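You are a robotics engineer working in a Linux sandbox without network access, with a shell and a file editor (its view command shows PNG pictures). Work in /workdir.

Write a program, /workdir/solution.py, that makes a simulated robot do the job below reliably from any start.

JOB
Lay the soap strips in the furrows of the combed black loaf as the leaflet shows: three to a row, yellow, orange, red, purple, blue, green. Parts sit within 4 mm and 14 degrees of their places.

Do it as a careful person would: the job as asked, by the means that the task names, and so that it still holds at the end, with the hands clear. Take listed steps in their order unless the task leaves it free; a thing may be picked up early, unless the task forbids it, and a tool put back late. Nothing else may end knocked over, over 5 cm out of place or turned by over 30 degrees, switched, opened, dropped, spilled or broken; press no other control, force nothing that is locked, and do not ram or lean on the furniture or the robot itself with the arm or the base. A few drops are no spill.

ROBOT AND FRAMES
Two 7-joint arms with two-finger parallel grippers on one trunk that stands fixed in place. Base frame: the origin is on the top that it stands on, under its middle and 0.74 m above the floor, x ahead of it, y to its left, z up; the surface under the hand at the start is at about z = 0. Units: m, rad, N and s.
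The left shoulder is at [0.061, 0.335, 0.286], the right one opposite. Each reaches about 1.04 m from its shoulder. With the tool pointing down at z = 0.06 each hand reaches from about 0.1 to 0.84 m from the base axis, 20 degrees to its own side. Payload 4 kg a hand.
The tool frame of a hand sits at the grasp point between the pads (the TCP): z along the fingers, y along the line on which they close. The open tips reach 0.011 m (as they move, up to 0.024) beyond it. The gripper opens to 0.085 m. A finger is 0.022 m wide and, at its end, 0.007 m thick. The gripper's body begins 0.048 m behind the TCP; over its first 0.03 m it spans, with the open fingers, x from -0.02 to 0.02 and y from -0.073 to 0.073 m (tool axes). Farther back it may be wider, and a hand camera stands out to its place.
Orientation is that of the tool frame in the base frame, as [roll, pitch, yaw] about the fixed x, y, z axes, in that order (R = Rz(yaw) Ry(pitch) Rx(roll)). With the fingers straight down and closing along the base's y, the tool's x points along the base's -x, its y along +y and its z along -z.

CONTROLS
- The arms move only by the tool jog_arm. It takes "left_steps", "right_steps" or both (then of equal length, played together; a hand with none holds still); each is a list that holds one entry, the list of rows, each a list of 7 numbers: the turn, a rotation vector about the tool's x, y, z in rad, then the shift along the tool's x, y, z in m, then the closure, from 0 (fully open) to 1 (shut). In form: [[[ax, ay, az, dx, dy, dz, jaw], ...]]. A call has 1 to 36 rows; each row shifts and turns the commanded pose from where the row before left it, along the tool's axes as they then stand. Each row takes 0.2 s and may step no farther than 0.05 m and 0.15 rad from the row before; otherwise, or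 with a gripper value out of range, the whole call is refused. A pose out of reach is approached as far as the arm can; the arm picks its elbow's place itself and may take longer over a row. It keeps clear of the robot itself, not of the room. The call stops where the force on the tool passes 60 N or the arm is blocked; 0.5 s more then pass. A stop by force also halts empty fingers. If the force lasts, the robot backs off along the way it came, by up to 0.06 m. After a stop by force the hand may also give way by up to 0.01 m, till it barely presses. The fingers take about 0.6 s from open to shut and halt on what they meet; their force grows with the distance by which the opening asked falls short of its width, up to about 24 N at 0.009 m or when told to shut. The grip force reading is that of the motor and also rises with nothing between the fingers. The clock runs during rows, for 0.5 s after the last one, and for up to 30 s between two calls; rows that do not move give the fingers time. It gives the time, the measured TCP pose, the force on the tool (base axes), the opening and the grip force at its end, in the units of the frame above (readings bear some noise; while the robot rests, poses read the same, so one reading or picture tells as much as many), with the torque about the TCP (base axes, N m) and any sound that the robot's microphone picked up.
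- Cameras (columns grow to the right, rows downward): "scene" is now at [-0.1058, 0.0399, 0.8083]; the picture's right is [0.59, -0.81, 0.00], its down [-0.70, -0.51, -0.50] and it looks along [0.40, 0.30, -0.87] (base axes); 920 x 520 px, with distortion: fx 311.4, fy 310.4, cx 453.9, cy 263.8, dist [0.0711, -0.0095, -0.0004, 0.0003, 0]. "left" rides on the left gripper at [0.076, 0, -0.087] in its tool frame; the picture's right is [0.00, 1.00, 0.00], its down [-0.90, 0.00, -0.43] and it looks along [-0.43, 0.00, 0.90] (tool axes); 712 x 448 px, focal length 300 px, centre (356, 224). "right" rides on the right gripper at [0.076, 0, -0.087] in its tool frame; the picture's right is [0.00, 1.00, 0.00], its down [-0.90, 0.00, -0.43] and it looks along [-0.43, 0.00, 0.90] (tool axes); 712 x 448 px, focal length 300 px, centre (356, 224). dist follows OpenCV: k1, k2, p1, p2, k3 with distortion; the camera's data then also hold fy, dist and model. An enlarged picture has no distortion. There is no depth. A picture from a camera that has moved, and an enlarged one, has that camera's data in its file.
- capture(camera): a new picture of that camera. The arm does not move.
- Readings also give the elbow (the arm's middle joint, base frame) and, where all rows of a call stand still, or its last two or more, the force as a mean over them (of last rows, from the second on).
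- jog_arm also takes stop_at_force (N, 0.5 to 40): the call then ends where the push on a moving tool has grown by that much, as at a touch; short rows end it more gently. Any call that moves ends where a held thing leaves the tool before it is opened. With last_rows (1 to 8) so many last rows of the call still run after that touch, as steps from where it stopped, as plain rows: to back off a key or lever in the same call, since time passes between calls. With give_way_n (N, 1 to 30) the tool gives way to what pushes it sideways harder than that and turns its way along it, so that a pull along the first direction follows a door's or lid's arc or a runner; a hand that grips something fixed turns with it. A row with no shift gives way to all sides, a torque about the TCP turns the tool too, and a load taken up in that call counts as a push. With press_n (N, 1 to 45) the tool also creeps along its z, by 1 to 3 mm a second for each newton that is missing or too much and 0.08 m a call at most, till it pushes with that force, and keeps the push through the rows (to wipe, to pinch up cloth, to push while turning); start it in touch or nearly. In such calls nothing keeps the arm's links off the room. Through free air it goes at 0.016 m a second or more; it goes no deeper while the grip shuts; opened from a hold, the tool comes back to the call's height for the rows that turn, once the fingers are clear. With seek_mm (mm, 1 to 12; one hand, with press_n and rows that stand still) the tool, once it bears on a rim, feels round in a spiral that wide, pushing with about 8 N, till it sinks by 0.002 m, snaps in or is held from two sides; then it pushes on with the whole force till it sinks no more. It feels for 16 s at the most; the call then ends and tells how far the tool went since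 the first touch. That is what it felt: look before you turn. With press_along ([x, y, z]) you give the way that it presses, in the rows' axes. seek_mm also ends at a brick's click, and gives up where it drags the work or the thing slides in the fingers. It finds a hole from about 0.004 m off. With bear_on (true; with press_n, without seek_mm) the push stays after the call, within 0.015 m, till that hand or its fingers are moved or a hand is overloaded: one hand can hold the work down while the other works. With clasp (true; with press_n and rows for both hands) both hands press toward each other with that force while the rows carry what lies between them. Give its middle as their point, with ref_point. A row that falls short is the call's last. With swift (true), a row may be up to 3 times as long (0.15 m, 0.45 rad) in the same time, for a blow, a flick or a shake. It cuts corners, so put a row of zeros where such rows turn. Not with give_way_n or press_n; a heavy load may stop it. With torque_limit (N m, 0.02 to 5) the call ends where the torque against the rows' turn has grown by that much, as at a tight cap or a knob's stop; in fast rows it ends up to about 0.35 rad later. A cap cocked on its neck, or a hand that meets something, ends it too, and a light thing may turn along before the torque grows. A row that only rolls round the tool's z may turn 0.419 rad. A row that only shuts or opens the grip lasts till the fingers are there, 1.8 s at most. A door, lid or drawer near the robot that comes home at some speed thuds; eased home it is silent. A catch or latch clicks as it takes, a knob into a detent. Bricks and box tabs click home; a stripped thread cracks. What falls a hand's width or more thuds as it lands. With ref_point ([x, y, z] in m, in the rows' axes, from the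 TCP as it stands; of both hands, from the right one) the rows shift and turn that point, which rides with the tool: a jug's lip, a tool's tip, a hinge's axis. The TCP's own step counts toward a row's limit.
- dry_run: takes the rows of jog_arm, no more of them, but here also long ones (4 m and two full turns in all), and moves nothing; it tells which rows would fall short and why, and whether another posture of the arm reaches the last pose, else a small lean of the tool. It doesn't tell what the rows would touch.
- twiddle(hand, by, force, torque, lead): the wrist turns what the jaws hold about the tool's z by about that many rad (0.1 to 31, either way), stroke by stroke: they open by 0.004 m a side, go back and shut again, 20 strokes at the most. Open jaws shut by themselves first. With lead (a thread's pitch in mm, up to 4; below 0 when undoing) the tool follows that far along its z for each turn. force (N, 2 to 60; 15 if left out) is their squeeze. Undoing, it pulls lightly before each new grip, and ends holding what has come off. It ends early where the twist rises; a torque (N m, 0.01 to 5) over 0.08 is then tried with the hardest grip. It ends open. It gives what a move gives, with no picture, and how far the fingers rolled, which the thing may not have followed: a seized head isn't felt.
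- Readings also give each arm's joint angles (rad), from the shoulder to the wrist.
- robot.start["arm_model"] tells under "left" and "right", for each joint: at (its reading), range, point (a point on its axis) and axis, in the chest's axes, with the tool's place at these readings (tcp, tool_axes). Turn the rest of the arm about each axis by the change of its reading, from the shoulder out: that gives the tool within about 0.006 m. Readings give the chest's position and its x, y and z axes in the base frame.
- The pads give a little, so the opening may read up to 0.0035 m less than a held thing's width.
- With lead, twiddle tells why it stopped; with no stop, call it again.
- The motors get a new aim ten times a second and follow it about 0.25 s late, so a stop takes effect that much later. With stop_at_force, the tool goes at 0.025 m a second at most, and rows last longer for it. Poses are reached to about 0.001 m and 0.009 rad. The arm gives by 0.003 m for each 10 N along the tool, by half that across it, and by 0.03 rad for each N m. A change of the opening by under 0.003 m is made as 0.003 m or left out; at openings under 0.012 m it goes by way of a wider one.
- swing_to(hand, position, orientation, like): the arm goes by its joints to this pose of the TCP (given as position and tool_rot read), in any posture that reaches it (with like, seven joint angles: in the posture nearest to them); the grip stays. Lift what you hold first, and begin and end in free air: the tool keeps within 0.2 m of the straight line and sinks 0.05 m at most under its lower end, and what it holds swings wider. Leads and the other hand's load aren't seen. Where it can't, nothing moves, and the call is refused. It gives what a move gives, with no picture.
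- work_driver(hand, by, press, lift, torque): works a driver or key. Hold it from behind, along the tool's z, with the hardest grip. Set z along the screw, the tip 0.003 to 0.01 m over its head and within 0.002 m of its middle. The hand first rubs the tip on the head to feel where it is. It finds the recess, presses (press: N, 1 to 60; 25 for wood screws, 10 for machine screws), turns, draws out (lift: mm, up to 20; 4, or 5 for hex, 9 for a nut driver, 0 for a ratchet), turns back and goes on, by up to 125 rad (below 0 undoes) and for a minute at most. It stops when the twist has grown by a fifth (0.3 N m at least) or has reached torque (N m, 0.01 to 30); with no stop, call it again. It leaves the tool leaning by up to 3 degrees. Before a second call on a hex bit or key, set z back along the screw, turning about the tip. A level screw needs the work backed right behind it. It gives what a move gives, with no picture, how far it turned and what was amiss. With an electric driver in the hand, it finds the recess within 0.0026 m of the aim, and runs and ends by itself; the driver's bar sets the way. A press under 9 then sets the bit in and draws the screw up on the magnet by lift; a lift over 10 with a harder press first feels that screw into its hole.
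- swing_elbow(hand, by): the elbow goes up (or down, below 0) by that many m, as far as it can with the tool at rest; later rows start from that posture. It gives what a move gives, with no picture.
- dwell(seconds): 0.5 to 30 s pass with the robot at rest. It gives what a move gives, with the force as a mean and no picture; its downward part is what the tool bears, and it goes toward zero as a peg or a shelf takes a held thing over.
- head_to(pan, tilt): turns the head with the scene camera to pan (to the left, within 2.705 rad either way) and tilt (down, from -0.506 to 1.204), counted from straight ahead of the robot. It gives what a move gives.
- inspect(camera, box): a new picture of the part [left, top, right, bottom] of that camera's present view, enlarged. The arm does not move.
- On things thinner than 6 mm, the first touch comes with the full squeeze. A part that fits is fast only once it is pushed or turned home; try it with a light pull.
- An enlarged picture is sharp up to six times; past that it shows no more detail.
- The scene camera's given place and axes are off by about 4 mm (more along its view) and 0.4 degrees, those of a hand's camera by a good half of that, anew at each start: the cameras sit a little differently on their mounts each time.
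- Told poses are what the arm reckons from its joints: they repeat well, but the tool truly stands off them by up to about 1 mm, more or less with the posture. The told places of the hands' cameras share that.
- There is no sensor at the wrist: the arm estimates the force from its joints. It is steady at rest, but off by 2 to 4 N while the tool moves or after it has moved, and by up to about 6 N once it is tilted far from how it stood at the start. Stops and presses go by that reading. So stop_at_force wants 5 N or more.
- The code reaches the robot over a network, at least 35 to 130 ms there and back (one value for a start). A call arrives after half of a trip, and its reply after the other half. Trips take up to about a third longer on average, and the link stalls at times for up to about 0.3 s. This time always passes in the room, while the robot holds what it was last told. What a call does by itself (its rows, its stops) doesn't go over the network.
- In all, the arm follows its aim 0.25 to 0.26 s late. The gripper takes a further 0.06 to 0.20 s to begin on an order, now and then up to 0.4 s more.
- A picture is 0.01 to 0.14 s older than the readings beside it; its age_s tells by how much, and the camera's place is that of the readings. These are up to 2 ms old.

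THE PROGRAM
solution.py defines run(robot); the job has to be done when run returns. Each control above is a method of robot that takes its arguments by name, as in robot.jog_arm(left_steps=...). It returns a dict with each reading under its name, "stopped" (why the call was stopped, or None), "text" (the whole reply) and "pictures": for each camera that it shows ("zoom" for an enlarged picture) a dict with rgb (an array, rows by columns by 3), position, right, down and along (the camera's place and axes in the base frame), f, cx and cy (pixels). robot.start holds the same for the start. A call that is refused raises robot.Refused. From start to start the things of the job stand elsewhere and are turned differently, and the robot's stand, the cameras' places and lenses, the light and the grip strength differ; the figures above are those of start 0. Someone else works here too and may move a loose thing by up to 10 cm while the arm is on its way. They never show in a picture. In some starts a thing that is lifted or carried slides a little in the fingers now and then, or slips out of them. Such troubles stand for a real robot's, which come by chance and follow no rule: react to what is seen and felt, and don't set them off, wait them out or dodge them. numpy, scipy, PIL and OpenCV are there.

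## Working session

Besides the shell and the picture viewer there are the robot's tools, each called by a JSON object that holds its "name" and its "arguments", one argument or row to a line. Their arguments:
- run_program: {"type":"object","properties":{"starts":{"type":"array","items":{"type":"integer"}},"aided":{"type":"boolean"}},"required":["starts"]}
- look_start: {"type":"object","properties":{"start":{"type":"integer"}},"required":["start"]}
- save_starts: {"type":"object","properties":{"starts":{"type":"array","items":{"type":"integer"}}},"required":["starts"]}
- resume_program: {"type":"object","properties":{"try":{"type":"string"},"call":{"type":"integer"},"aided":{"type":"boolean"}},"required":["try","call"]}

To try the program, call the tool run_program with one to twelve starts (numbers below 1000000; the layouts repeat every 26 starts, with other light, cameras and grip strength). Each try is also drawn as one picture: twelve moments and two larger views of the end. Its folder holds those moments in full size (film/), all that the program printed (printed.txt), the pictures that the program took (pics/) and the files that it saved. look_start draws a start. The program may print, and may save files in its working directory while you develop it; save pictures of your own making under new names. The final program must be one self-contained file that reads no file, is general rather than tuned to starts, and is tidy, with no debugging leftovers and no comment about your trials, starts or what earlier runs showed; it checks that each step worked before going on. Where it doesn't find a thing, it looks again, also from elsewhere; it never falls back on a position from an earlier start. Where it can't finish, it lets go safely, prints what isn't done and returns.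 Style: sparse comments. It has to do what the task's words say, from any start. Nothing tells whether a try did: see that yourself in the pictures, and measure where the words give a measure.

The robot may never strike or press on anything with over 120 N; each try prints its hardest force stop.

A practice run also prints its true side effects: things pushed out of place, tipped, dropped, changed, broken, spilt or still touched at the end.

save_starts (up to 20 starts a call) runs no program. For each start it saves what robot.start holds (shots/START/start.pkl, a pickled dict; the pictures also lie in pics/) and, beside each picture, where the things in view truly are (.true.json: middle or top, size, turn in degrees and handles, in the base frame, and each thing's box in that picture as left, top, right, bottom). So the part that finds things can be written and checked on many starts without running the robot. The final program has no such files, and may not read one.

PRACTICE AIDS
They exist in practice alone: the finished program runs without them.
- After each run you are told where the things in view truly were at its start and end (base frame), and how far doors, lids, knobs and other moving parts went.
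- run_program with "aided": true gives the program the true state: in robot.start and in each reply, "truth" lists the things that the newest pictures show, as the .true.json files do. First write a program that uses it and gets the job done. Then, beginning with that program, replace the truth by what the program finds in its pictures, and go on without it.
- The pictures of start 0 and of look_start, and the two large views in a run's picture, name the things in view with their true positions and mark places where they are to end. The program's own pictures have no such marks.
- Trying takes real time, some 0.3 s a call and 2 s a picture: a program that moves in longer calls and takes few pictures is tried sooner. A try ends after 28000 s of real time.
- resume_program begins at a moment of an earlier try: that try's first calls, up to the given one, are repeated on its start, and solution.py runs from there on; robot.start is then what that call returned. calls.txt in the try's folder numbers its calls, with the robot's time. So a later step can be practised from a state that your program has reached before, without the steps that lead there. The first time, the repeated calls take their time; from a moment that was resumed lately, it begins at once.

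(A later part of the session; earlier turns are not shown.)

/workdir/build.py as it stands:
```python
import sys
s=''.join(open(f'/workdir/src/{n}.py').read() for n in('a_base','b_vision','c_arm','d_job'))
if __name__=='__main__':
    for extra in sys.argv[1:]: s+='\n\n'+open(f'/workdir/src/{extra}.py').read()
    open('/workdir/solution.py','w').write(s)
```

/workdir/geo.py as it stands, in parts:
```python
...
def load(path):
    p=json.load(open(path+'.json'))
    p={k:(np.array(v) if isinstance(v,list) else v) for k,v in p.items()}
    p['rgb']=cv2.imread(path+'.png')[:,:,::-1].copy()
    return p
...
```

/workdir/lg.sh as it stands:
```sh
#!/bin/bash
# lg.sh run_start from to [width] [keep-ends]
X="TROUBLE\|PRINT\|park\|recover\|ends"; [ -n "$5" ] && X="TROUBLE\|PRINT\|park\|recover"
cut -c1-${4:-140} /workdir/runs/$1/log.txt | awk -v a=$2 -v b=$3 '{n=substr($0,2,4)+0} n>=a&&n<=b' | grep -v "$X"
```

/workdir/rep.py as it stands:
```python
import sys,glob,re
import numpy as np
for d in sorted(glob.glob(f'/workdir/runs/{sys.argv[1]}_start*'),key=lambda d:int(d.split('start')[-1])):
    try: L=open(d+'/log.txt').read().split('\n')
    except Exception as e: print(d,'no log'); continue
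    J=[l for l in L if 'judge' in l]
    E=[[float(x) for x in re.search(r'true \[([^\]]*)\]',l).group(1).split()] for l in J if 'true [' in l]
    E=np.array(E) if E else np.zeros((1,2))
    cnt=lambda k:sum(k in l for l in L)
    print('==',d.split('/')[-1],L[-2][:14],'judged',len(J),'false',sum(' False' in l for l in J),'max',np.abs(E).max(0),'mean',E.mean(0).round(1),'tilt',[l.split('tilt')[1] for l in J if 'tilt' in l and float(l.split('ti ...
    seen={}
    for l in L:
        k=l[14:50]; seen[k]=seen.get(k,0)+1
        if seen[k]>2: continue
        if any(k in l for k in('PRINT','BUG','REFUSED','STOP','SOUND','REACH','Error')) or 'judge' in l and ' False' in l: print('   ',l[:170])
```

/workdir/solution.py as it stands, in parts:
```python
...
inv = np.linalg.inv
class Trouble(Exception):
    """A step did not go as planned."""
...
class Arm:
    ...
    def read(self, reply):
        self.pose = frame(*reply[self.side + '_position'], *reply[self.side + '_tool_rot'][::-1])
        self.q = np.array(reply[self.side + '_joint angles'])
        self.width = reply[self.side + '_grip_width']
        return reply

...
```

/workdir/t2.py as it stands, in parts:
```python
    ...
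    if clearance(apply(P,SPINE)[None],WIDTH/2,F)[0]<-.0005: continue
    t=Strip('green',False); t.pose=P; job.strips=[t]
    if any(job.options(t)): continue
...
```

```bash
cd /workdir && sed -i "s/t=Strip('green',False); t.pose=P/t=Strip('green',False,P)/" t2.py && cat > src/x_slip.py <<'E'
CAP = 1900
RNG = None
_jog = Arm.jog
def jog(self, rows, **options):
    global RNG
    if RNG is None: RNG = np.random.default_rng(int(abs(JOB.robot.start['pictures']['scene']['f']) * 1000))
    other = JOB.other(self)
    if self.held is not None and other.held is None and len(rows) > 6 and not options and PX.clock < 1100 and RNG.random() < 0.008 * len(rows):
        k = int(RNG.integers(2, len(rows)))
        rows = [r[:6] + [r[6] if i < k - 2 else 0.7] for i, r in enumerate(rows[:k + 1])]
        held, self.held = self.held, None
        try:
            _jog(self, rows); _jog(self, [[0.0] * 6 + [1.0]])
        finally: self.held = held
        log('INJECT', self.load.colour, (inv(JOB.mould) @ self.pose)[:3, 3])
        raise Trouble('injected slip')
    return _jog(self, rows, **options)
Arm.jog = jog
E
python t2.py 3 12 && python build.py dev x_slip && python -c "import ast;ast.parse(open('solution.py').read())"
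rm -f log.txt
```

```text
3 NONE 0.15 -0.185 -6 -> [ 0.15  -0.185]
3 {'drag drag': 1, 'drag': 10, 'NONE': 1} cpu 2.3 4.3
```

{"name": "run_program", "arguments": {
  "starts": [112,113,114,115,116,117,118,119,120,121,122,123],
  "aided": true
}}

```text
start 112: the program ran to its end; ended at 837 s after 632 calls; force stops 0; side effects: none; picture: runs/035_start112/film.png
truly, at the start (base frame, m): yellow soap strip middle [0.088, -0.159, 0.007], turned 77.0 degrees; yellow soap strip middle [0.304, 0.32, 0.007], turned -18.0 degrees; yellow soap strip middle [0.361, 0.379, 0.007], turned -13.0 degrees; orange soap strip middle [0.15, 0.019, 0.007], turned 69.0 degrees; orange soap strip middle [0.22, -0.078, 0.007], turned -3.0 degrees; orange soap strip middle [0.48, -0.148, 0.007], turned -79.0 degrees; red soap strip middle [0.149, -0.265, 0.007], turned -166.0 degrees; red soap strip middle [0.24, 0.142, 0.007], turned 1.0 degrees; red soap strip middle [0.26, 0.014, 0.007], turned -11.0 degrees; purple soap strip middle [0.092, 0.165, 0.007], turned 129.0 degrees; purple soap strip middle [0.177, 0.388, 0.007], turned 13.0 degrees; purple soap strip middle [0.239, 0.075, 0.007], turned 13.0 degrees; blue soap strip middle [0.222, 0.209, 0.007], turned 12.0 degrees; blue soap strip middle [0.209, -0.139, 0.007], turned 19.0 degrees; blue soap strip middle [0.391, -0.254, 0.007], turned 1.0 degrees; green soap strip middle [0.409, -0.167, 0.007], turned -70.0 degrees
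truly, at the end (base frame, m): yellow soap strip middle [0.426, 0.179, 0.099], turned 90.0 degrees; yellow soap strip middle [0.426, 0.081, 0.099], turned -89.0 degrees; yellow soap strip middle [0.426, -0.019, 0.099], turned -90.0 degrees; orange soap strip middle [0.411, 0.179, 0.099], turned 90.0 degrees; orange soap strip middle [0.411, 0.08, 0.099], turned 90.0 degrees; orange soap strip middle [0.411, -0.017, 0.099], turned -90.0 degrees; red soap strip middle [0.397, 0.178, 0.099], turned -90.0 degrees; red soap strip middle [0.396, -0.019, 0.099], turned -90.0 degrees; red soap strip middle [0.396, 0.08, 0.099], turned -90.0 degrees; purple soap strip middle [0.382, -0.018, 0.099], turned 90.0 degrees; purple soap strip middle [0.382, 0.178, 0.099], turned 90.0 degrees; purple soap strip middle [0.381, 0.081, 0.099], turned 90.0 degrees; blue soap strip middle [0.367, -0.016, 0.099], turned -90.0 degrees; blue soap strip middle [0.367, 0.18, 0.099], turned 90.0 degrees; blue soap strip middle [0.367, 0.081, 0.099], turned 90.0 degrees; green soap strip middle [0.352, -0.018, 0.099], turned -90.0 degrees

start 113: the program ran to its end; ended at 1343 s after 948 calls; force stops 0; side effects: none; picture: runs/035_start113/film.png
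truly, at the start (base frame, m): yellow soap strip middle [0.256, 0.458, 0.007], turned -5.0 degrees; yellow soap strip middle [0.216, 0.682, 0.007], turned 1.0 degrees; yellow soap strip middle [0.45, 0.712, 0.007], turned 13.0 degrees; orange soap strip middle [0.089, 0.574, 0.007], turned -161.0 degrees; orange soap strip middle [0.516, 0.215, 0.007], turned -16.0 degrees; orange soap strip middle [0.494, 0.474, 0.007], turned 100.0 degrees; red soap strip middle [0.388, 0.247, 0.007], turned 166.0 degrees; red soap strip middle [0.125, 0.419, 0.007], turned 76.0 degrees; red soap strip middle [0.168, 0.372, 0.007], turned 89.0 degrees; purple soap strip middle [0.205, 0.633, 0.007], turned -162.0 degrees; purple soap strip middle [0.312, 0.731, 0.007], turned 7.0 degrees; purple soap strip middle [0.249, 0.416, 0.007], turned 1.0 degrees; blue soap strip middle [0.242, 0.576, 0.007], turned 12.0 degrees; blue soap strip middle [0.244, 0.352, 0.007], turned 138.0 degrees; blue soap strip middle [0.324, 0.171, 0.007], turned -124.0 degrees; green soap strip middle [0.179, 0.201, 0.007], turned -151.0 degrees
truly, at the end (base frame, m): yellow soap strip middle [0.425, 0.578, 0.099], turned -90.0 degrees; yellow soap strip middle [0.426, 0.384, 0.099], turned -90.0 degrees; yellow soap strip middle [0.425, 0.482, 0.099], turned 90.0 degrees; orange soap strip middle [0.411, 0.383, 0.099], turned 90.0 degrees; orange soap strip middle [0.41, 0.482, 0.099], turned 90.0 degrees; orange soap strip middle [0.411, 0.579, 0.099], turned -90.0 degrees; red soap strip middle [0.396, 0.481, 0.099], turned -90.0 degrees; red soap strip middle [0.396, 0.579, 0.099], turned 91.0 degrees; red soap strip middle [0.396, 0.382, 0.099], turned 90.0 degrees; purple soap strip middle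 [0.381, 0.382, 0.099], turned 90.0 degrees; purple soap strip middle [0.381, 0.48, 0.099], turned 91.0 degrees; purple soap strip middle [0.381, 0.58, 0.099], turned -89.0 degrees; blue soap strip middle [0.367, 0.383, 0.099], turned -90.0 degrees; blue soap strip middle [0.366, 0.579, 0.099], turned 90.0 degrees; blue soap strip middle [0.366, 0.482, 0.099], turned -89.0 degrees; green soap strip middle [0.351, 0.579, 0.099], turned -90.0 degrees

start 114: the program ran to its end; ended at 988 s after 770 calls; force stops 0; side effects: none; picture: runs/035_start114/film.png
truly, at the start (base frame, m): yellow soap strip middle [0.261, 0.446, 0.007], turned 37.0 degrees; yellow soap strip middle [0.168, 0.628, 0.007], turned 97.0 degrees; yellow soap strip middle [0.506, 0.722, 0.007], turned -169.0 degrees; orange soap strip middle [0.118, 0.478, 0.007], turned -98.0 degrees; orange soap strip middle [0.206, 0.319, 0.007], turned 29.0 degrees; orange soap strip middle [0.179, 0.126, 0.007], turned 41.0 degrees; red soap strip middle [0.376, 0.163, 0.007], turned -10.0 degrees; red soap strip middle [0.37, 0.709, 0.007], turned -6.0 degrees; red soap strip middle [0.198, 0.251, 0.007], turned -18.0 degrees; purple soap strip middle [0.088, 0.726, 0.007], turned 132.0 degrees; purple soap strip middle [0.391, 0.754, 0.007], turned 10.0 degrees; purple soap strip middle [0.171, 0.388, 0.007], turned 2.0 degrees; blue soap strip middle [0.256, 0.565, 0.007], turned -1.0 degrees; blue soap strip middle [0.315, 0.257, 0.007], turned -177.0 degrees; blue soap strip middle [0.164, 0.19, 0.007], turned 2.0 degrees; green soap strip middle [0.527, 0.153, 0.007], turned 156.0 degrees
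truly, at the end (base frame, m): yellow soap strip middle [0.426, 0.48, 0.099], turned 90.0 degrees; yellow soap strip middle [0.426, 0.382, 0.099], turned 91.0 degrees; yellow soap strip middle [0.426, 0.578, 0.099], turned 91.0 degrees; orange soap strip middle [0.411, 0.481, 0.099], turned -91.0 degrees; orange soap strip middle [0.411, 0.578, 0.099], turned 90.0 degrees; orange soap strip middle [0.411, 0.382, 0.099], turned 90.0 degrees; red soap strip middle [0.396, 0.381, 0.099], turned 91.0 degrees; red soap strip middle [0.396, 0.577, 0.099], turned 90.0 degrees; red soap strip middle [0.396, 0.48, 0.099], turned 90.0 degrees; purple soap strip middle [0.382, 0.382, 0.099], turned 90.0 degrees; purple soap strip middle [0.381, 0.48, 0.099], turned -90.0 degrees; purple soap strip middle [0.381, 0.577, 0.099], turned 90.0 degrees; blue soap strip middle [0.366, 0.382, 0.099], turned -90.0 degrees; blue soap strip middle [0.366, 0.48, 0.099], turned -90.0 degrees; blue soap strip middle [0.367, 0.578, 0.099], turned -89.0 degrees; green soap strip middle [0.352, 0.481, 0.099], turned -90.0 degrees

start 115: the program ran to its end; ended at 737 s after 564 calls; force stops 0; side effects: none; picture: runs/035_start115/film.png
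truly, at the start (base frame, m): yellow soap strip middle [0.092, -0.016, 0.007], turned 79.0 degrees; yellow soap strip middle [0.214, 0.264, 0.007], turned 0.0 degrees; yellow soap strip middle [0.365, 0.306, 0.007], turned -11.0 degrees; orange soap strip middle [0.126, 0.213, 0.007], turned -111.0 degrees; orange soap strip middle [0.261, -0.143, 0.007], turned -1.0 degrees; orange soap strip middle [0.485, -0.099, 0.007], turned -83.0 degrees; red soap strip middle [0.148, -0.062, 0.007], turned -101.0 degrees; red soap strip middle [0.231, 0.156, 0.007], turned -4.0 degrees; red soap strip middle [0.387, -0.163, 0.007], turned -7.0 degrees; purple soap strip middle [0.168, 0.339, 0.007], turned -157.0 degrees; purple soap strip middle [0.3, 0.375, 0.007], turned 15.0 degrees; purple soap strip middle [0.262, 0.057, 0.007], turned -21.0 degrees; blue soap strip middle [0.239, 0.215, 0.007], turned 15.0 degrees; blue soap strip middle [0.264, -0.063, 0.007], turned 37.0 degrees; blue soap strip middle [0.594, -0.176, 0.007], turned 10.0 degrees; green soap strip middle [0.254, -0.224, 0.007], turned 24.0 degrees
truly, at the end (base frame, m): yellow soap strip middle [0.426, 0.179, 0.099], turned 91.0 degrees; yellow soap strip middle [0.427, -0.017, 0.099], turned -89.0 degrees; yellow soap strip middle [0.427, 0.081, 0.099], turned -90.0 degrees; orange soap strip middle [0.411, -0.017, 0.099], turned -90.0 degrees; orange soap strip middle [0.411, 0.08, 0.099], turned -90.0 degrees; orange soap strip middle [0.411, 0.179, 0.099], turned 90.0 degrees; red soap strip middle [0.397, -0.019, 0.099], turned -90.0 degrees; red soap strip middle [0.397, 0.081, 0.099], turned -90.0 degrees; red soap strip middle [0.396, 0.178, 0.099], turned 91.0 degrees; purple soap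 strip middle [0.381, 0.178, 0.099], turned -90.0 degrees; purple soap strip middle [0.382, 0.082, 0.099], turned -90.0 degrees; purple soap strip middle [0.382, -0.018, 0.099], turned -90.0 degrees; blue soap strip middle [0.367, -0.015, 0.099], turned -90.0 degrees; blue soap strip middle [0.367, 0.08, 0.099], turned 90.0 degrees; blue soap strip middle [0.367, 0.178, 0.099], turned 90.0 degrees; green soap strip middle [0.352, -0.016, 0.099], turned 90.0 degrees

start 116: the program ran to its end; ended at 1901 s after 1516 calls; force stops 0; side effects: rb red1 is still touched; picture: runs/035_start116/film.png
truly, at the start (base frame, m): yellow soap strip middle [0.166, 0.307, 0.007], turned 101.0 degrees; yellow soap strip middle [0.1, 0.529, 0.007], turned -170.0 degrees; yellow soap strip middle [0.379, 0.517, 0.007], turned 3.0 degrees; orange soap strip middle [0.034, 0.114, 0.007], turned 76.0 degrees; orange soap strip middle [0.454, 0.045, 0.007], turned -13.0 degrees; red soap strip middle [0.107, 0.035, 0.007], turned 44.0 degrees; red soap strip middle [0.185, 0.187, 0.007], turned -9.0 degrees; purple soap strip middle [0.255, 0.578, 0.007], turned 6.0 degrees; purple soap strip middle [0.367, 0.565, 0.007], turned -168.0 degrees; purple soap strip middle [0.263, 0.249, 0.007], turned 33.0 degrees; blue soap strip middle [0.261, 0.425, 0.007], turned -3.0 degrees; blue soap strip middle [0.273, 0.116, 0.007], turned 97.0 degrees; blue soap strip middle [0.359, -0.028, 0.007], turned -35.0 degrees; green soap strip middle [0.213, 0.061, 0.007], turned 125.0 degrees; green soap strip middle [0.255, 0.493, 0.007], turned 6.0 degrees; green soap strip middle [0.255, 0.359, 0.007], turned 5.0 degrees
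truly, at the end (base frame, m): yellow soap strip middle [0.427, 0.184, 0.099], turned 91.0 degrees; yellow soap strip middle [0.404, 0.551, 0.021], turned 90.0 degrees; orange soap strip middle [0.411, 0.281, 0.099], turned -89.0 degrees; orange soap strip middle [0.411, 0.379, 0.099], turned 90.0 degrees; orange soap strip middle [0.411, 0.184, 0.099], turned 90.0 degrees; red soap strip middle [0.396, 0.183, 0.099], turned 90.0 degrees; red soap strip middle [0.256, -0.05, 0.028], turned -180.0 degrees; red soap strip middle [0.396, 0.281, 0.099], turned -90.0 degrees; purple soap strip middle [0.255, 0.578, 0.007], turned 6.0 degrees; purple soap strip middle [0.367, 0.565, 0.007], turned -168.0 degrees; purple soap strip middle [0.263, 0.249, 0.007], turned 33.0 degrees; blue soap strip middle [0.261, 0.425, 0.007], turned -3.0 degrees; blue soap strip middle [0.273, 0.116, 0.007], turned 97.0 degrees; blue soap strip middle [0.359, -0.028, 0.007], turned -35.0 degrees; green soap strip middle [0.213, 0.061, 0.007], turned 125.0 degrees; green soap strip middle [0.255, 0.359, 0.007], turned 5.0 degrees
not done: CAP

start 117: the program ran to its end; ended at 1416 s after 998 calls; force stops 0; side effects: none; picture: runs/035_start117/film.png
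truly, at the start (base frame, m): yellow soap strip middle [0.24, 0.257, 0.007], turned 15.0 degrees; yellow soap strip middle [0.34, 0.591, 0.007], turned 3.0 degrees; yellow soap strip middle [0.348, 0.52, 0.007], turned -168.0 degrees; orange soap strip middle [0.256, 0.507, 0.007], turned -67.0 degrees; orange soap strip middle [0.353, -0.052, 0.007], turned 8.0 degrees; orange soap strip middle [0.484, 0.066, 0.007], turned -9.0 degrees; red soap strip middle [0.249, 0.194, 0.007], turned 2.0 degrees; red soap strip middle [0.196, 0.127, 0.007], turned -16.0 degrees; purple soap strip middle [0.459, 0.574, 0.007], turned 18.0 degrees; purple soap strip middle [0.086, 0.176, 0.007], turned 180.0 degrees; blue soap strip middle [0.251, 0.401, 0.007], turned 14.0 degrees; blue soap strip middle [0.12, -0.035, 0.007], turned -123.0 degrees; blue soap strip middle [0.491, 0.012, 0.007], turned -8.0 degrees; green soap strip middle [0.34, 0.043, 0.007], turned 157.0 degrees; green soap strip middle [0.157, 0.266, 0.007], turned 103.0 degrees; green soap strip middle [0.236, 0.355, 0.007], turned -7.0 degrees
truly, at the end (base frame, m): yellow soap strip middle [0.426, 0.282, 0.099], turned 91.0 degrees; yellow soap strip middle [0.426, 0.183, 0.099], turned -90.0 degrees; yellow soap strip middle [0.426, 0.38, 0.099], turned 91.0 degrees; orange soap strip middle [0.411, 0.183, 0.099], turned -89.0 degrees; orange soap strip middle [0.411, 0.28, 0.099], turned -89.0 degrees; orange soap strip middle [0.412, 0.378, 0.099], turned -90.0 degrees; red soap strip middle [0.396, 0.379, 0.099], turned -89.0 degrees; red soap strip middle [0.396, 0.281, 0.099], turned 90.0 degrees; red soap strip middle [0.396, 0.184, 0.099], turned 90.0 degrees; purple soap strip middle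 [0.381, 0.281, 0.099], turned -90.0 degrees; purple soap strip middle [0.382, 0.184, 0.099], turned -90.0 degrees; purple soap strip middle [0.382, 0.38, 0.099], turned -90.0 degrees; blue soap strip middle [0.367, 0.378, 0.099], turned 90.0 degrees; blue soap strip middle [0.367, 0.282, 0.099], turned -90.0 degrees; blue soap strip middle [0.366, 0.183, 0.099], turned 90.0 degrees; green soap strip middle [0.352, 0.184, 0.099], turned -90.0 degrees

start 118: the program ran to its end; ended at 1358 s after 952 calls; force stops 0; side effects: none; picture: runs/035_start118/film.png
truly, at the start (base frame, m): yellow soap strip middle [0.269, 0.147, 0.007], turned -157.0 degrees; yellow soap strip middle [0.242, 0.38, 0.007], turned 1.0 degrees; yellow soap strip middle [0.476, 0.334, 0.007], turned -85.0 degrees; orange soap strip middle [0.248, 0.211, 0.007], turned -5.0 degrees; orange soap strip middle [0.26, -0.047, 0.007], turned -176.0 degrees; orange soap strip middle [0.192, -0.275, 0.007], turned 71.0 degrees; red soap strip middle [0.463, -0.188, 0.007], turned -97.0 degrees; red soap strip middle [0.487, 0.121, 0.007], turned 77.0 degrees; red soap strip middle [0.22, -0.133, 0.007], turned -112.0 degrees; purple soap strip middle [0.23, 0.343, 0.007], turned -178.0 degrees; purple soap strip middle [0.389, 0.365, 0.007], turned -16.0 degrees; purple soap strip middle [0.243, 0.069, 0.007], turned 26.0 degrees; blue soap strip middle [0.128, 0.003, 0.007], turned 80.0 degrees; blue soap strip middle [0.362, -0.143, 0.007], turned -9.0 degrees; blue soap strip middle [0.384, -0.221, 0.007], turned 158.0 degrees; green soap strip middle [0.249, -0.202, 0.007], turned 0.0 degrees
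truly, at the end (base frame, m): yellow soap strip middle [0.426, 0.081, 0.099], turned -90.0 degrees; yellow soap strip middle [0.425, 0.179, 0.099], turned 90.0 degrees; yellow soap strip middle [0.426, -0.017, 0.099], turned -90.0 degrees; orange soap strip middle [0.41, -0.017, 0.099], turned -90.0 degrees; orange soap strip middle [0.41, 0.179, 0.099], turned 90.0 degrees; orange soap strip middle [0.411, 0.081, 0.099], turned 90.0 degrees; red soap strip middle [0.396, -0.017, 0.099], turned -90.0 degrees; red soap strip middle [0.396, 0.179, 0.099], turned 91.0 degrees; red soap strip middle [0.396, 0.082, 0.099], turned -90.0 degrees; purple soap strip middle [0.381, 0.178, 0.099], turned 91.0 degrees; purple soap strip middle [0.381, 0.081, 0.099], turned -90.0 degrees; purple soap strip middle [0.381, -0.016, 0.099], turned 91.0 degrees; blue soap strip middle [0.367, -0.016, 0.099], turned 90.0 degrees; blue soap strip middle [0.366, 0.179, 0.099], turned 89.0 degrees; blue soap strip middle [0.366, 0.082, 0.099], turned 90.0 degrees; green soap strip middle [0.351, -0.015, 0.099], turned 90.0 degrees

start 119: the program ran to its end; ended at 1536 s after 1035 calls; force stops 0; side effects: none; picture: runs/035_start119/film.png
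truly, at the start (base frame, m): yellow soap strip middle [0.248, 0.211, 0.007], turned 0.0 degrees; yellow soap strip middle [0.455, 0.41, 0.007], turned -166.0 degrees; orange soap strip middle [0.247, 0.325, 0.007], turned -9.0 degrees; orange soap strip middle [0.101, 0.224, 0.007], turned 80.0 degrees; orange soap strip middle [0.388, -0.048, 0.007], turned 10.0 degrees; red soap strip middle [0.268, -0.065, 0.007], turned -156.0 degrees; red soap strip middle [0.233, 0.249, 0.007], turned 174.0 degrees; red soap strip middle [0.468, -0.151, 0.007], turned -165.0 degrees; purple soap strip middle [0.22, 0.462, 0.007], turned -81.0 degrees; purple soap strip middle [0.402, 0.47, 0.007], turned -176.0 degrees; purple soap strip middle [0.179, 0.143, 0.007], turned 38.0 degrees; blue soap strip middle [0.249, 0.29, 0.007], turned 0.0 degrees; blue soap strip middle [0.203, 0.016, 0.007], turned 32.0 degrees; blue soap strip middle [0.504, -0.065, 0.007], turned 5.0 degrees; green soap strip middle [0.206, -0.174, 0.007], turned -128.0 degrees; green soap strip middle [0.305, 0.425, 0.007], turned 7.0 degrees
truly, at the end (base frame, m): yellow soap strip middle [0.427, 0.28, 0.099], turned 90.0 degrees; yellow soap strip middle [0.427, 0.182, 0.099], turned -91.0 degrees; yellow soap strip middle [0.426, 0.085, 0.099], turned 90.0 degrees; orange soap strip middle [0.412, 0.276, 0.099], turned 90.0 degrees; orange soap strip middle [0.411, 0.083, 0.099], turned 90.0 degrees; orange soap strip middle [0.411, 0.18, 0.099], turned 90.0 degrees; red soap strip middle [0.396, 0.279, 0.099], turned -90.0 degrees; red soap strip middle [0.397, 0.182, 0.099], turned 90.0 degrees; red soap strip middle [0.396, 0.084, 0.099], turned -90.0 degrees; purple soap strip middle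 [0.382, 0.28, 0.099], turned -90.0 degrees; purple soap strip middle [0.381, 0.083, 0.099], turned 91.0 degrees; purple soap strip middle [0.382, 0.182, 0.099], turned 90.0 degrees; blue soap strip middle [0.367, 0.279, 0.099], turned 90.0 degrees; blue soap strip middle [0.367, 0.085, 0.099], turned 90.0 degrees; blue soap strip middle [0.367, 0.18, 0.099], turned 90.0 degrees; green soap strip middle [0.352, 0.082, 0.099], turned -90.0 degrees
not done: orange strip 3 lies askew in its furrow

start 120: the program ran to its end; ended at 1456 s after 967 calls; force stops 0; side effects: none; picture: runs/035_start120/film.png
truly, at the start (base frame, m): yellow soap strip middle [0.254, 0.209, 0.007], turned 4.0 degrees; yellow soap strip middle [0.24, 0.68, 0.007], turned -11.0 degrees; yellow soap strip middle [0.397, 0.605, 0.007], turned 1.0 degrees; orange soap strip middle [0.259, 0.561, 0.007], turned -22.0 degrees; orange soap strip middle [0.373, 0.163, 0.007], turned 163.0 degrees; orange soap strip middle [0.088, 0.153, 0.007], turned -121.0 degrees; red soap strip middle [0.263, 0.158, 0.007], turned -14.0 degrees; red soap strip middle [0.279, 0.467, 0.007], turned -129.0 degrees; red soap strip middle [0.15, 0.276, 0.007], turned -78.0 degrees; purple soap strip middle [0.484, 0.652, 0.007], turned -74.0 degrees; purple soap strip middle [0.361, 0.682, 0.007], turned -10.0 degrees; purple soap strip middle [0.261, 0.318, 0.007], turned -36.0 degrees; blue soap strip middle [0.253, 0.635, 0.007], turned -173.0 degrees; blue soap strip middle [0.499, 0.056, 0.007], turned 18.0 degrees; blue soap strip middle [0.358, 0.083, 0.007], turned 149.0 degrees; green soap strip middle [0.232, 0.096, 0.007], turned 153.0 degrees
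truly, at the end (base frame, m): yellow soap strip middle [0.426, 0.381, 0.099], turned 90.0 degrees; yellow soap strip middle [0.426, 0.283, 0.099], turned -91.0 degrees; yellow soap strip middle [0.426, 0.479, 0.099], turned 90.0 degrees; orange soap strip middle [0.411, 0.283, 0.099], turned -90.0 degrees; orange soap strip middle [0.411, 0.478, 0.099], turned 90.0 degrees; orange soap strip middle [0.411, 0.381, 0.099], turned -90.0 degrees; red soap strip middle [0.397, 0.284, 0.099], turned 90.0 degrees; red soap strip middle [0.396, 0.479, 0.099], turned 90.0 degrees; red soap strip middle [0.396, 0.381, 0.099], turned 90.0 degrees; purple soap strip middle [0.381, 0.283, 0.099], turned -90.0 degrees; purple soap strip middle [0.381, 0.38, 0.099], turned -90.0 degrees; purple soap strip middle [0.382, 0.478, 0.099], turned 90.0 degrees; blue soap strip middle [0.367, 0.479, 0.099], turned 90.0 degrees; blue soap strip middle [0.367, 0.382, 0.099], turned 90.0 degrees; blue soap strip middle [0.366, 0.283, 0.099], turned 90.0 degrees; green soap strip middle [0.352, 0.382, 0.099], turned -89.0 degrees

start 121: the program ran to its end; ended at 893 s after 650 calls; force stops 0; side effects: none; picture: runs/035_start121/film.png
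truly, at the start (base frame, m): yellow soap strip middle [0.218, 0.046, 0.007], turned 16.0 degrees; yellow soap strip middle [0.274, 0.368, 0.007], turned -179.0 degrees; yellow soap strip middle [0.157, 0.227, 0.007], turned 69.0 degrees; orange soap strip middle [0.257, 0.23, 0.007], turned -3.0 degrees; orange soap strip middle [0.139, 0.04, 0.007], turned 83.0 degrees; orange soap strip middle [0.243, -0.199, 0.007], turned -91.0 degrees; red soap strip middle [0.552, -0.229, 0.007], turned -84.0 degrees; red soap strip middle [0.118, 0.115, 0.007], turned -177.0 degrees; red soap strip middle [0.105, -0.11, 0.007], turned 72.0 degrees; purple soap strip middle [0.388, 0.312, 0.007], turned 171.0 degrees; purple soap strip middle [0.391, 0.387, 0.007], turned 153.0 degrees; purple soap strip middle [0.259, -0.022, 0.007], turned 9.0 degrees; blue soap strip middle [0.251, 0.161, 0.007], turned 22.0 degrees; blue soap strip middle [0.255, -0.099, 0.007], turned 14.0 degrees; blue soap strip middle [0.423, -0.213, 0.007], turned -44.0 degrees; green soap strip middle [0.175, -0.212, 0.007], turned -124.0 degrees
truly, at the end (base frame, m): yellow soap strip middle [0.426, -0.018, 0.099], turned 90.0 degrees; yellow soap strip middle [0.427, 0.18, 0.099], turned 90.0 degrees; yellow soap strip middle [0.426, 0.08, 0.099], turned 90.0 degrees; orange soap strip middle [0.411, 0.179, 0.099], turned 90.0 degrees; orange soap strip middle [0.411, 0.082, 0.099], turned 90.0 degrees; orange soap strip middle [0.411, -0.016, 0.099], turned -90.0 degrees; red soap strip middle [0.396, -0.018, 0.099], turned -90.0 degrees; red soap strip middle [0.396, 0.08, 0.099], turned 90.0 degrees; red soap strip middle [0.396, 0.18, 0.099], turned 90.0 degrees; purple soap strip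 middle [0.382, 0.178, 0.099], turned 90.0 degrees; purple soap strip middle [0.382, 0.081, 0.099], turned 89.0 degrees; purple soap strip middle [0.381, -0.016, 0.099], turned 90.0 degrees; blue soap strip middle [0.367, 0.082, 0.099], turned -90.0 degrees; blue soap strip middle [0.367, 0.178, 0.099], turned 90.0 degrees; blue soap strip middle [0.367, -0.016, 0.099], turned -91.0 degrees; green soap strip middle [0.352, 0.179, 0.099], turned -90.0 degrees

start 122: the program ran to its end; ended at 1155 s after 835 calls; force stops 0; side effects: none; picture: runs/035_start122/film.png
truly, at the start (base frame, m): yellow soap strip middle [0.258, 0.121, 0.007], turned -32.0 degrees; yellow soap strip middle [0.428, 0.395, 0.007], turned 1.0 degrees; orange soap strip middle [0.255, 0.34, 0.007], turned -8.0 degrees; orange soap strip middle [0.16, -0.064, 0.007], turned -2.0 degrees; orange soap strip middle [0.519, -0.111, 0.007], turned -95.0 degrees; red soap strip middle [0.325, -0.038, 0.007], turned -13.0 degrees; red soap strip middle [0.257, 0.232, 0.007], turned 175.0 degrees; red soap strip middle [0.153, -0.19, 0.007], turned -177.0 degrees; purple soap strip middle [0.258, 0.45, 0.007], turned 21.0 degrees; purple soap strip middle [0.492, 0.478, 0.007], turned -140.0 degrees; purple soap strip middle [0.146, 0.024, 0.007], turned 75.0 degrees; blue soap strip middle [0.105, 0.194, 0.007], turned -79.0 degrees; blue soap strip middle [0.375, -0.147, 0.007], turned -161.0 degrees; blue soap strip middle [0.367, -0.104, 0.007], turned 0.0 degrees; green soap strip middle [0.177, -0.113, 0.007], turned -168.0 degrees; green soap strip middle [0.272, 0.4, 0.007], turned -5.0 degrees
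truly, at the end (base frame, m): yellow soap strip middle [0.427, 0.083, 0.099], turned -90.0 degrees; yellow soap strip middle [0.426, 0.28, 0.099], turned 90.0 degrees; yellow soap strip middle [0.426, 0.182, 0.099], turned 90.0 degrees; orange soap strip middle [0.411, 0.28, 0.099], turned 91.0 degrees; orange soap strip middle [0.411, 0.181, 0.099], turned 91.0 degrees; orange soap strip middle [0.411, 0.085, 0.099], turned -90.0 degrees; red soap strip middle [0.396, 0.181, 0.099], turned 90.0 degrees; red soap strip middle [0.397, 0.279, 0.099], turned -90.0 degrees; red soap strip middle [0.396, 0.082, 0.099], turned -90.0 degrees; purple soap strip middle [0.381, 0.28, 0.099], turned 90.0 degrees; purple soap strip middle [0.382, 0.181, 0.099], turned -90.0 degrees; purple soap strip middle [0.381, 0.085, 0.099], turned 90.0 degrees; blue soap strip middle [0.367, 0.279, 0.099], turned -90.0 degrees; blue soap strip middle [0.367, 0.182, 0.099], turned -90.0 degrees; blue soap strip middle [0.367, 0.084, 0.099], turned 90.0 degrees; green soap strip middle [0.352, 0.182, 0.099], turned -90.0 degrees

start 123: the program ran to its end; ended at 1024 s after 832 calls; force stops 0; side effects: none; picture: runs/035_start123/film.png
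truly, at the start (base frame, m): yellow soap strip middle [0.12, 0.026, 0.007], turned 157.0 degrees; yellow soap strip middle [0.177, 0.376, 0.007], turned 3.0 degrees; yellow soap strip middle [0.267, 0.336, 0.007], turned 177.0 degrees; orange soap strip middle [0.273, 0.248, 0.007], turned 108.0 degrees; orange soap strip middle [0.245, 0.025, 0.007], turned -4.0 degrees; orange soap strip middle [0.484, -0.162, 0.007], turned 19.0 degrees; red soap strip middle [0.151, -0.072, 0.007], turned 168.0 degrees; red soap strip middle [0.23, 0.149, 0.007], turned -4.0 degrees; red soap strip middle [0.305, -0.129, 0.007], turned -4.0 degrees; purple soap strip middle [0.37, 0.39, 0.007], turned -176.0 degrees; purple soap strip middle [0.378, 0.312, 0.007], turned 13.0 degrees; purple soap strip middle [0.144, 0.153, 0.007], turned 108.0 degrees; blue soap strip middle [0.487, 0.304, 0.007], turned -94.0 degrees; blue soap strip middle [0.448, -0.239, 0.007], turned 6.0 degrees; blue soap strip middle [0.326, -0.218, 0.007], turned -165.0 degrees; green soap strip middle [0.17, -0.159, 0.007], turned -76.0 degrees
truly, at the end (base frame, m): yellow soap strip middle [0.426, 0.082, 0.099], turned 90.0 degrees; yellow soap strip middle [0.427, 0.178, 0.099], turned 90.0 degrees; yellow soap strip middle [0.427, -0.017, 0.099], turned 90.0 degrees; orange soap strip middle [0.412, 0.082, 0.099], turned 90.0 degrees; orange soap strip middle [0.411, -0.018, 0.099], turned -90.0 degrees; orange soap strip middle [0.412, 0.179, 0.099], turned 90.0 degrees; red soap strip middle [0.397, 0.08, 0.099], turned 90.0 degrees; red soap strip middle [0.396, -0.018, 0.099], turned -90.0 degrees; red soap strip middle [0.397, 0.179, 0.099], turned 90.0 degrees; purple soap strip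 middle [0.382, -0.018, 0.099], turned -90.0 degrees; purple soap strip middle [0.382, 0.08, 0.099], turned -90.0 degrees; purple soap strip middle [0.382, 0.177, 0.099], turned 90.0 degrees; blue soap strip middle [0.367, 0.08, 0.099], turned -90.0 degrees; blue soap strip middle [0.366, 0.18, 0.099], turned 90.0 degrees; blue soap strip middle [0.367, -0.019, 0.099], turned -90.0 degrees; green soap strip middle [0.352, -0.017, 0.099], turned -90.0 degrees
```

```bash
cd /workdir && python rep.py 035 | cut -c1-300 | grep -v "STOP\|SOUND\|held thing left\|injected\|found no"; grep -c INJECT runs/035_*/log.txt | tr '\n' ' '
```

```text
== 035_start112 [ 632  837.0]  judged 18 false 0 max [1.  1.8] mean [-0.3 -0.2] tilt [] {'pick': 33, 'set_down': 7, 'drag': 5, 'look_at': 4, 'shove': 1, 'tidy_loaf': 3, 'calibrate': 2, 'forget': 3, 'rake': 3}
== 035_start113 [ 948 1343.3]  judged 18 false 0 max [0.9 2.2] mean [ 0.3 -0.7] tilt [] {'pick': 51, 'set_down': 21, 'drag': 2, 'look_at': 7, 'shove': 2, 'turn_over': 4, 'retrieve': 4, 'tidy_loaf': 4, 'calibrate': 1, 'forget': 2}
    [  32   60.0] PRINT left arm stopped in row 11 (left hand): the force on the tool changed by as much as was asked; the commanded pose now lies on the row's line, as far a
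    [ 385  548.4] PRINT left arm stopped in row 3 (left hand): the force on the tool changed by as much as was asked; the commanded pose now lies on the row's line, as far al
== 035_start114 [ 770  987.6]  judged 18 false 0 max [1.5 1.6] mean [ 0.7 -0.5] tilt [] {'pick': 41, 'set_down': 18, 'drag': 2, 'look_at': 1, 'turn_over': 2, 'retrieve': 1, 'tidy_loaf': 3, 'calibrate': 1, 'forget': 1}
== 035_start115 [ 564  736.7]  judged 18 false 0 max [1.5 2.6] mean [-0.1 -0.9] tilt [] {'pick': 28, 'set_down': 9, 'drag': 2, 'look_at': 1, 'tidy_loaf': 1, 'calibrate': 2, 'forget': 1}
== 035_start116 [1517 1900.6]  judged 6 false 0 max [2.3 0.8] mean [ 0.4 -0.3] tilt [] {'pick': 75, 'set_down': 7, 'tidy_loaf': 51, 'calibrate': 1, 'forget': 95}
    [1517 1900.6] PRINT not done: CAP
== 035_start117 [ 998 1415.9]  judged 18 false 0 max [1.  1.7] mean [ 0.1 -0.3] tilt [] {'pick': 57, 'set_down': 23, 'drag': 3, 'look_at': 4, 'turn_over': 6, 'retrieve': 1, 'tidy_loaf': 4, 'calibrate': 1, 'forget': 2}
== 035_start118 [ 952 1358.4]  judged 18 false 0 max [1.5 2.1] mean [0.2 0.3] tilt [] {'pick': 35, 'set_down': 14, 'drag': 5, 'look_at': 2, 'turn_over': 3, 'retrieve': 10, 'tidy_loaf': 6, 'calibrate': 2, 'swing': 1, 'rake': 1}
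    [  26   61.9] PRINT a yellow strip lies out of reach
    [ 269  439.0] PRINT right arm fell short
    [ 413  667.7] PRINT left arm fell short
    [ 453  719.1] PRINT left arm fell short
== 035_start119 [1035 1535.5]  judged 22 false 5 max [1.8 3.5] mean [ 0.7 -0.8] tilt [' 64', ' 81', ' 81', ' 81', ' 81'] {'pick': 65, 'set_down': 20, 'drag': 20, 'look_at': 1, 'shove': 5, 'turn_over': 5, 'retrieve': 6, 'tidy_loaf': 6, 'calibrate': 1, 'forget': 6}
    [ 469  751.2]   judge (1, 2) False true [ 0.9 -3.5] z 0.099 yaw 90.0 tilt 64
    [ 486  771.7]   judge (1, 2) False true [ 0.9 -3.5] z 0.099 yaw 90.0 tilt 81
    [1035 1535.5] PRINT not done: orange strip 3 lies askew in its furrow
== 035_start120 [ 967 1456.5]  judged 18 false 0 max [1.1 1.2] mean [-0.1 -0.2] tilt [] {'pick': 56, 'set_down': 19, 'drag': 9, 'look_at': 9, 'turn_over': 7, 'tidy_loaf': 4, 'calibrate': 1, 'forget': 1}
    [ 231  339.9]    REACH ['left hand out of reach, approached as far as the arm can: row 4 (row 4: joint 6 at its end (1 is at the shoulder); short by 0.004 m and 0.0 rad)'
    [ 232  340.9] PRINT left arm fell short
    [ 234  343.0]    REACH ['left hand out of reach, approached as far as the arm can: row 1 (row 1: joint 6, 7 at its end (1 is at the shoulder); short by 0.012 m and 0.0 ra
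    [ 235  344.0] PRINT left arm fell short
== 035_start121 [ 650  893.2]  judged 19 false 1 max [1.4 2.7] mean [-0.4  0.1] tilt [' 54'] {'pick': 41, 'set_down': 6, 'drag': 11, 'look_at': 13, 'turn_over': 2, 'retrieve': 1, 'tidy_loaf': 3, 'calibrate': 2, 'forget': 2}
    [ 136  184.9]   judge (0, 2) False true [-1.1 -2.7] z 0.099 yaw 90.0 tilt 54
== 035_start122 [ 835 1154.8]  judged 18 false 0 max [1.8 3. ] mean [-0.4 -0.5] tilt [] {'pick': 46, 'set_down': 16, 'look_at': 3, 'turn_over': 6, 'tidy_loaf': 3, 'calibrate': 1, 'forget': 1}
== 035_start123 [ 832 1024.0]  judged 18 false 0 max [1.3 1.5] mean [ 0.2 -0. ] tilt [] {'pick': 46, 'set_down': 19, 'drag': 2, 'look_at': 2, 'retrieve': 1, 'tidy_loaf': 4, 'calibrate': 2}
runs/035_start112/log.txt:2 runs/035_start113/log.txt:4 runs/035_start114/log.txt:5 runs/035_start115/log.txt:1 runs/035_start116/log.txt:1 runs/035_start117/log.txt:9 runs/035_start118/log.txt:4 runs/035_start119/log.txt:8 runs/035_start120/log.txt:6 runs/035_start121/log.txt:4 runs/035_start122/log.txt:8 runs/035_start123/log.txt:2 
```

```bash
cd /workdir && ./lg.sh 035_start116 20 520 130 | grep -v "lay <\|STOP\|SOUND" | cut -c1-130 | head -150
```

```text
[  20   23.7]   mould [0.389  0.2815] 0.27 mount [-0.002   0.001  -0.0012 -0.0036  0.0077 -0.0036] cast [1.0401 1.006  0.954 ] vie
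[  20   23.7] survey
[  26   33.6]   known 18 seen 0.53 True yellow(0.167,0.307,101) red(0.135,0.414,-0) blue(0.273,0.116,96) orange(0.032,0.113,77) gr
[  26   33.6] pick yellow(0.099,0.529,9)
[  35   51.0]   -> <left direct=False gap=0 w=0.0132 at=0.030 p=0 r=-10> held [0.03 0.  ] q [-0.744  0.335  0.787  2.323 -0.389  0
[  35   51.0] set_down left
[  42   59.7] pick yellow(0.478,0.552,119)
[  50   67.5]   -> <left direct=True gap=0 w=0.0127 at=-0.022 p=0 r=0> held [0.0212 0.0007] q [-0.215  0.607  0.356  1.691 -0.258 
[  53   70.0] INJECT yellow [-0.0548  0.2522  0.1444]
[  56   73.1] forget yellow(0.379,0.516,3)
[  56   73.1] survey
[  59   77.1] forget purple(0.366,0.565,12)
[  98  139.5]   known 17 seen 0.86 False yellow(0.167,0.307,101) red(0.136,0.413,-0) blue(0.273,0.117,97) orange(0.034,0.114,76) g
[  98  139.5] pick yellow(0.400,0.551,101)
[ 103  147.1] forget yellow(0.400,0.551,101)
[ 103  147.1]   -> None 
[ 103  147.1] pick yellow(0.167,0.307,101)
[ 115  168.4]   -> <right direct=False gap=0 w=0.0127 at=-0.030 p=0 r=5> held [ 0.03 -0.  ] q [ 1.07   1.03  -0.703  0.984  0.518 
[ 115  168.4] set_down right
[ 122  177.8] pick yellow(0.509,-0.015,30)
[ 132  197.4]   -> <left direct=True gap=0 w=0.0127 at=-0.030 p=0 r=0> held [0.0291 0.0006] q [ 0.576  0.773 -0.234  1.347  0.188 
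[ 144  208.8]   POSTURE  True False -1.1 true [2.3 0.3] z 0.099 yaw 91.0 tilt 0
[ 144  208.8]   judge (0, 0) True true [2.3 0.1] z 0.099 yaw 91.0 tilt 0
[ 144  208.8] survey
[ 147  213.4] forget purple(0.366,0.565,11)
[ 159  225.8]   known 15 seen 0.86 False red(0.136,0.413,-0) blue(0.273,0.117,97) orange(0.034,0.114,76) green(0.254,0.358,5) purp
[ 159  225.8] tidy_loaf
[ 165  229.8]   ASTRAY yellow None
[ 165  229.8] pick yellow(0.403,0.561,91)
[ 168  234.3] forget yellow(0.403,0.561,91)
[ 168  234.3]   -> None 
[ 168  234.3] survey
[ 174  241.8] forget purple(0.366,0.566,13)
[ 180  248.9]   known 16 seen 0.86 True red(0.136,0.413,-0) blue(0.273,0.117,97) orange(0.034,0.114,76) green(0.254,0.358,5) purpl
[ 180  248.9] pick yellow(0.401,0.550,103)
[ 183  253.1] forget yellow(0.401,0.550,103)
[ 183  253.1]   -> None 
[ 183  253.1] survey
[ 189  258.9] forget purple(0.367,0.566,13)
[ 198  271.4]   known 15 seen 0.87 False red(0.136,0.413,-0) blue(0.273,0.117,97) orange(0.034,0.114,76) green(0.255,0.357,5) purp
[ 198  271.4] tidy_loaf
[ 204  278.2]   ASTRAY yellow None
[ 204  278.2] pick yellow(0.406,0.561,94)
[ 207  282.8] forget yellow(0.406,0.561,94)
[ 207  282.8]   -> None 
[ 207  282.8] survey
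[ 213  290.4] forget purple(0.366,0.565,11)
[ 222  301.3]   known 15 seen 0.87 False red(0.136,0.413,-0) blue(0.273,0.117,97) orange(0.034,0.114,76) green(0.255,0.357,5) purp
[ 222  301.3] tidy_loaf
[ 228  306.9]   ASTRAY yellow None
[ 228  306.9] pick yellow(0.403,0.561,91)
[ 231  311.4] forget yellow(0.403,0.561,91)
[ 231  311.4]   -> None 
[ 231  311.4] survey
[ 240  322.1]   known 15 seen 0.87 False red(0.136,0.413,-0) blue(0.273,0.117,97) orange(0.034,0.114,76) green(0.255,0.357,5) purp
[ 240  322.1] tidy_loaf
[ 246  327.1]   ASTRAY yellow None
[ 246  327.1] pick yellow(0.402,0.561,90)
[ 249  331.6] forget yellow(0.402,0.561,90)
[ 249  331.6]   -> None 
[ 249  331.6] survey
[ 258  342.7]   known 15 seen 0.87 False red(0.136,0.413,-0) blue(0.273,0.117,97) orange(0.034,0.114,76) green(0.255,0.357,5) purp
[ 258  342.7] tidy_loaf
[ 264  347.7]   ASTRAY yellow None
[ 264  347.7] pick yellow(0.406,0.561,95)
[ 267  352.4] forget yellow(0.406,0.561,95)
[ 267  352.4]   -> None 
[ 267  352.4] survey
[ 276  363.3]   known 15 seen 0.87 False red(0.136,0.413,-0) blue(0.273,0.117,97) orange(0.034,0.114,76) green(0.255,0.357,5) purp
[ 276  363.3] tidy_loaf
[ 282  368.3]   ASTRAY yellow None
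[ 282  368.3] pick yellow(0.404,0.561,92)
[ 285  373.0] forget yellow(0.404,0.561,92)
[ 285  373.0]   -> None 
[ 285  373.0] survey
[ 291  380.8] forget purple(0.366,0.565,11)
[ 300  391.4]   known 15 seen 0.87 False red(0.136,0.413,-0) blue(0.273,0.117,97) orange(0.034,0.114,76) green(0.255,0.357,5) purp
[ 300  391.4] tidy_loaf
[ 306  396.6]   ASTRAY yellow None
[ 306  396.6] pick yellow(0.403,0.561,91)
[ 309  401.1] forget yellow(0.403,0.561,91)
[ 309  401.1]   -> None 
[ 309  401.1] survey
[ 315  408.7] forget purple(0.367,0.565,11)
[ 324  420.0]   known 15 seen 0.87 False red(0.136,0.413,-0) blue(0.273,0.117,97) orange(0.034,0.114,76) green(0.255,0.357,5) purp
[ 324  420.0] tidy_loaf
[ 330  425.7]   ASTRAY yellow None
[ 330  425.7] pick yellow(0.406,0.561,94)
[ 333  430.4] forget yellow(0.406,0.561,94)
[ 333  430.4]   -> None 
[ 333  430.4] survey
[ 342  441.4]   known 15 seen 0.87 False red(0.136,0.413,-0) blue(0.273,0.117,97) orange(0.034,0.114,76) green(0.255,0.357,5) purp
[ 342  441.4] tidy_loaf
[ 348  446.8]   ASTRAY yellow None
[ 348  446.8] pick yellow(0.402,0.561,90)
[ 351  451.2] forget yellow(0.402,0.561,90)
[ 351  451.2]   -> None 
[ 351  451.2] survey
[ 360  462.6]   known 15 seen 0.87 False red(0.136,0.413,-0) blue(0.273,0.117,97) orange(0.034,0.114,76) green(0.255,0.357,5) purp
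[ 360  462.6] tidy_loaf
[ 366  467.7]   ASTRAY yellow None
[ 366  467.7] pick yellow(0.406,0.561,95)
[ 369  472.4] forget yellow(0.406,0.561,95)
[ 369  472.4]   -> None 
[ 369  472.4] survey
[ 378  483.3]   known 15 seen 0.87 False red(0.136,0.413,-0) blue(0.273,0.117,97) orange(0.034,0.114,76) green(0.255,0.357,5) purp
[ 378  483.3] tidy_loaf
[ 384  488.4]   ASTRAY yellow None
[ 384  488.4] pick yellow(0.403,0.561,90)
[ 387  493.1] forget yellow(0.403,0.561,90)
[ 387  493.1]   -> None 
[ 387  493.1] survey
[ 396  504.0]   known 15 seen 0.87 False red(0.136,0.413,-0) blue(0.273,0.117,97) orange(0.034,0.114,76) green(0.255,0.357,5) purp
[ 396  504.0] tidy_loaf
[ 402  509.1]   ASTRAY yellow None
[ 402  509.1] pick yellow(0.405,0.561,93)
[ 405  513.8] forget yellow(0.405,0.561,93)
[ 405  513.8]   -> None 
[ 405  513.8] survey
[ 414  525.2]   known 15 seen 0.87 False red(0.136,0.413,-0) blue(0.273,0.117,97) orange(0.034,0.114,76) green(0.255,0.357,5) purp
[ 414  525.2] tidy_loaf
[ 420  531.1]   ASTRAY yellow None
[ 420  531.1] pick yellow(0.403,0.561,90)
[ 423  535.6] forget yellow(0.403,0.561,90)
[ 423  535.6]   -> None 
[ 423  535.6] survey
[ 432  546.4]   known 15 seen 0.87 False red(0.136,0.413,-0) blue(0.273,0.117,97) orange(0.034,0.114,76) green(0.255,0.357,5) purp
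[ 432  546.4] tidy_loaf
[ 438  551.4]   ASTRAY yellow None
[ 438  551.4] pick yellow(0.406,0.561,95)
[ 441  556.1] forget yellow(0.406,0.561,95)
[ 441  556.1]   -> None 
[ 441  556.1] survey
[ 450  566.9]   known 15 seen 0.87 False red(0.136,0.413,-0) blue(0.273,0.117,97) orange(0.034,0.114,76) green(0.255,0.357,5) purp
[ 450  566.9] tidy_loaf
[ 456  572.1]   ASTRAY yellow None
[ 456  572.1] pick yellow(0.403,0.561,91)
[ 459  576.6] forget yellow(0.403,0.561,91)
[ 459  576.6]   -> None 
[ 459  576.6] survey
[ 465  584.4] forget purple(0.367,0.565,11)
[ 474  598.0]   known 16 seen 0.87 True red(0.136,0.413,-0) blue(0.273,0.117,97) orange(0.034,0.114,76) green(0.255,0.357,5) purpl
[ 474  598.0] pick yellow(0.400,0.550,102)
[ 477  602.2] forget yellow(0.400,0.550,102)
[ 477  602.2]   -> None 
[ 477  602.2] survey
[ 486  613.2]   known 15 seen 0.87 False red(0.136,0.413,-0) blue(0.273,0.117,97) orange(0.034,0.114,76) green(0.255,0.357,5) purp
[ 486  613.2] tidy_loaf
[ 492  617.1]   ASTRAY yellow None
[ 492  617.1] pick yellow(0.403,0.561,91)
```

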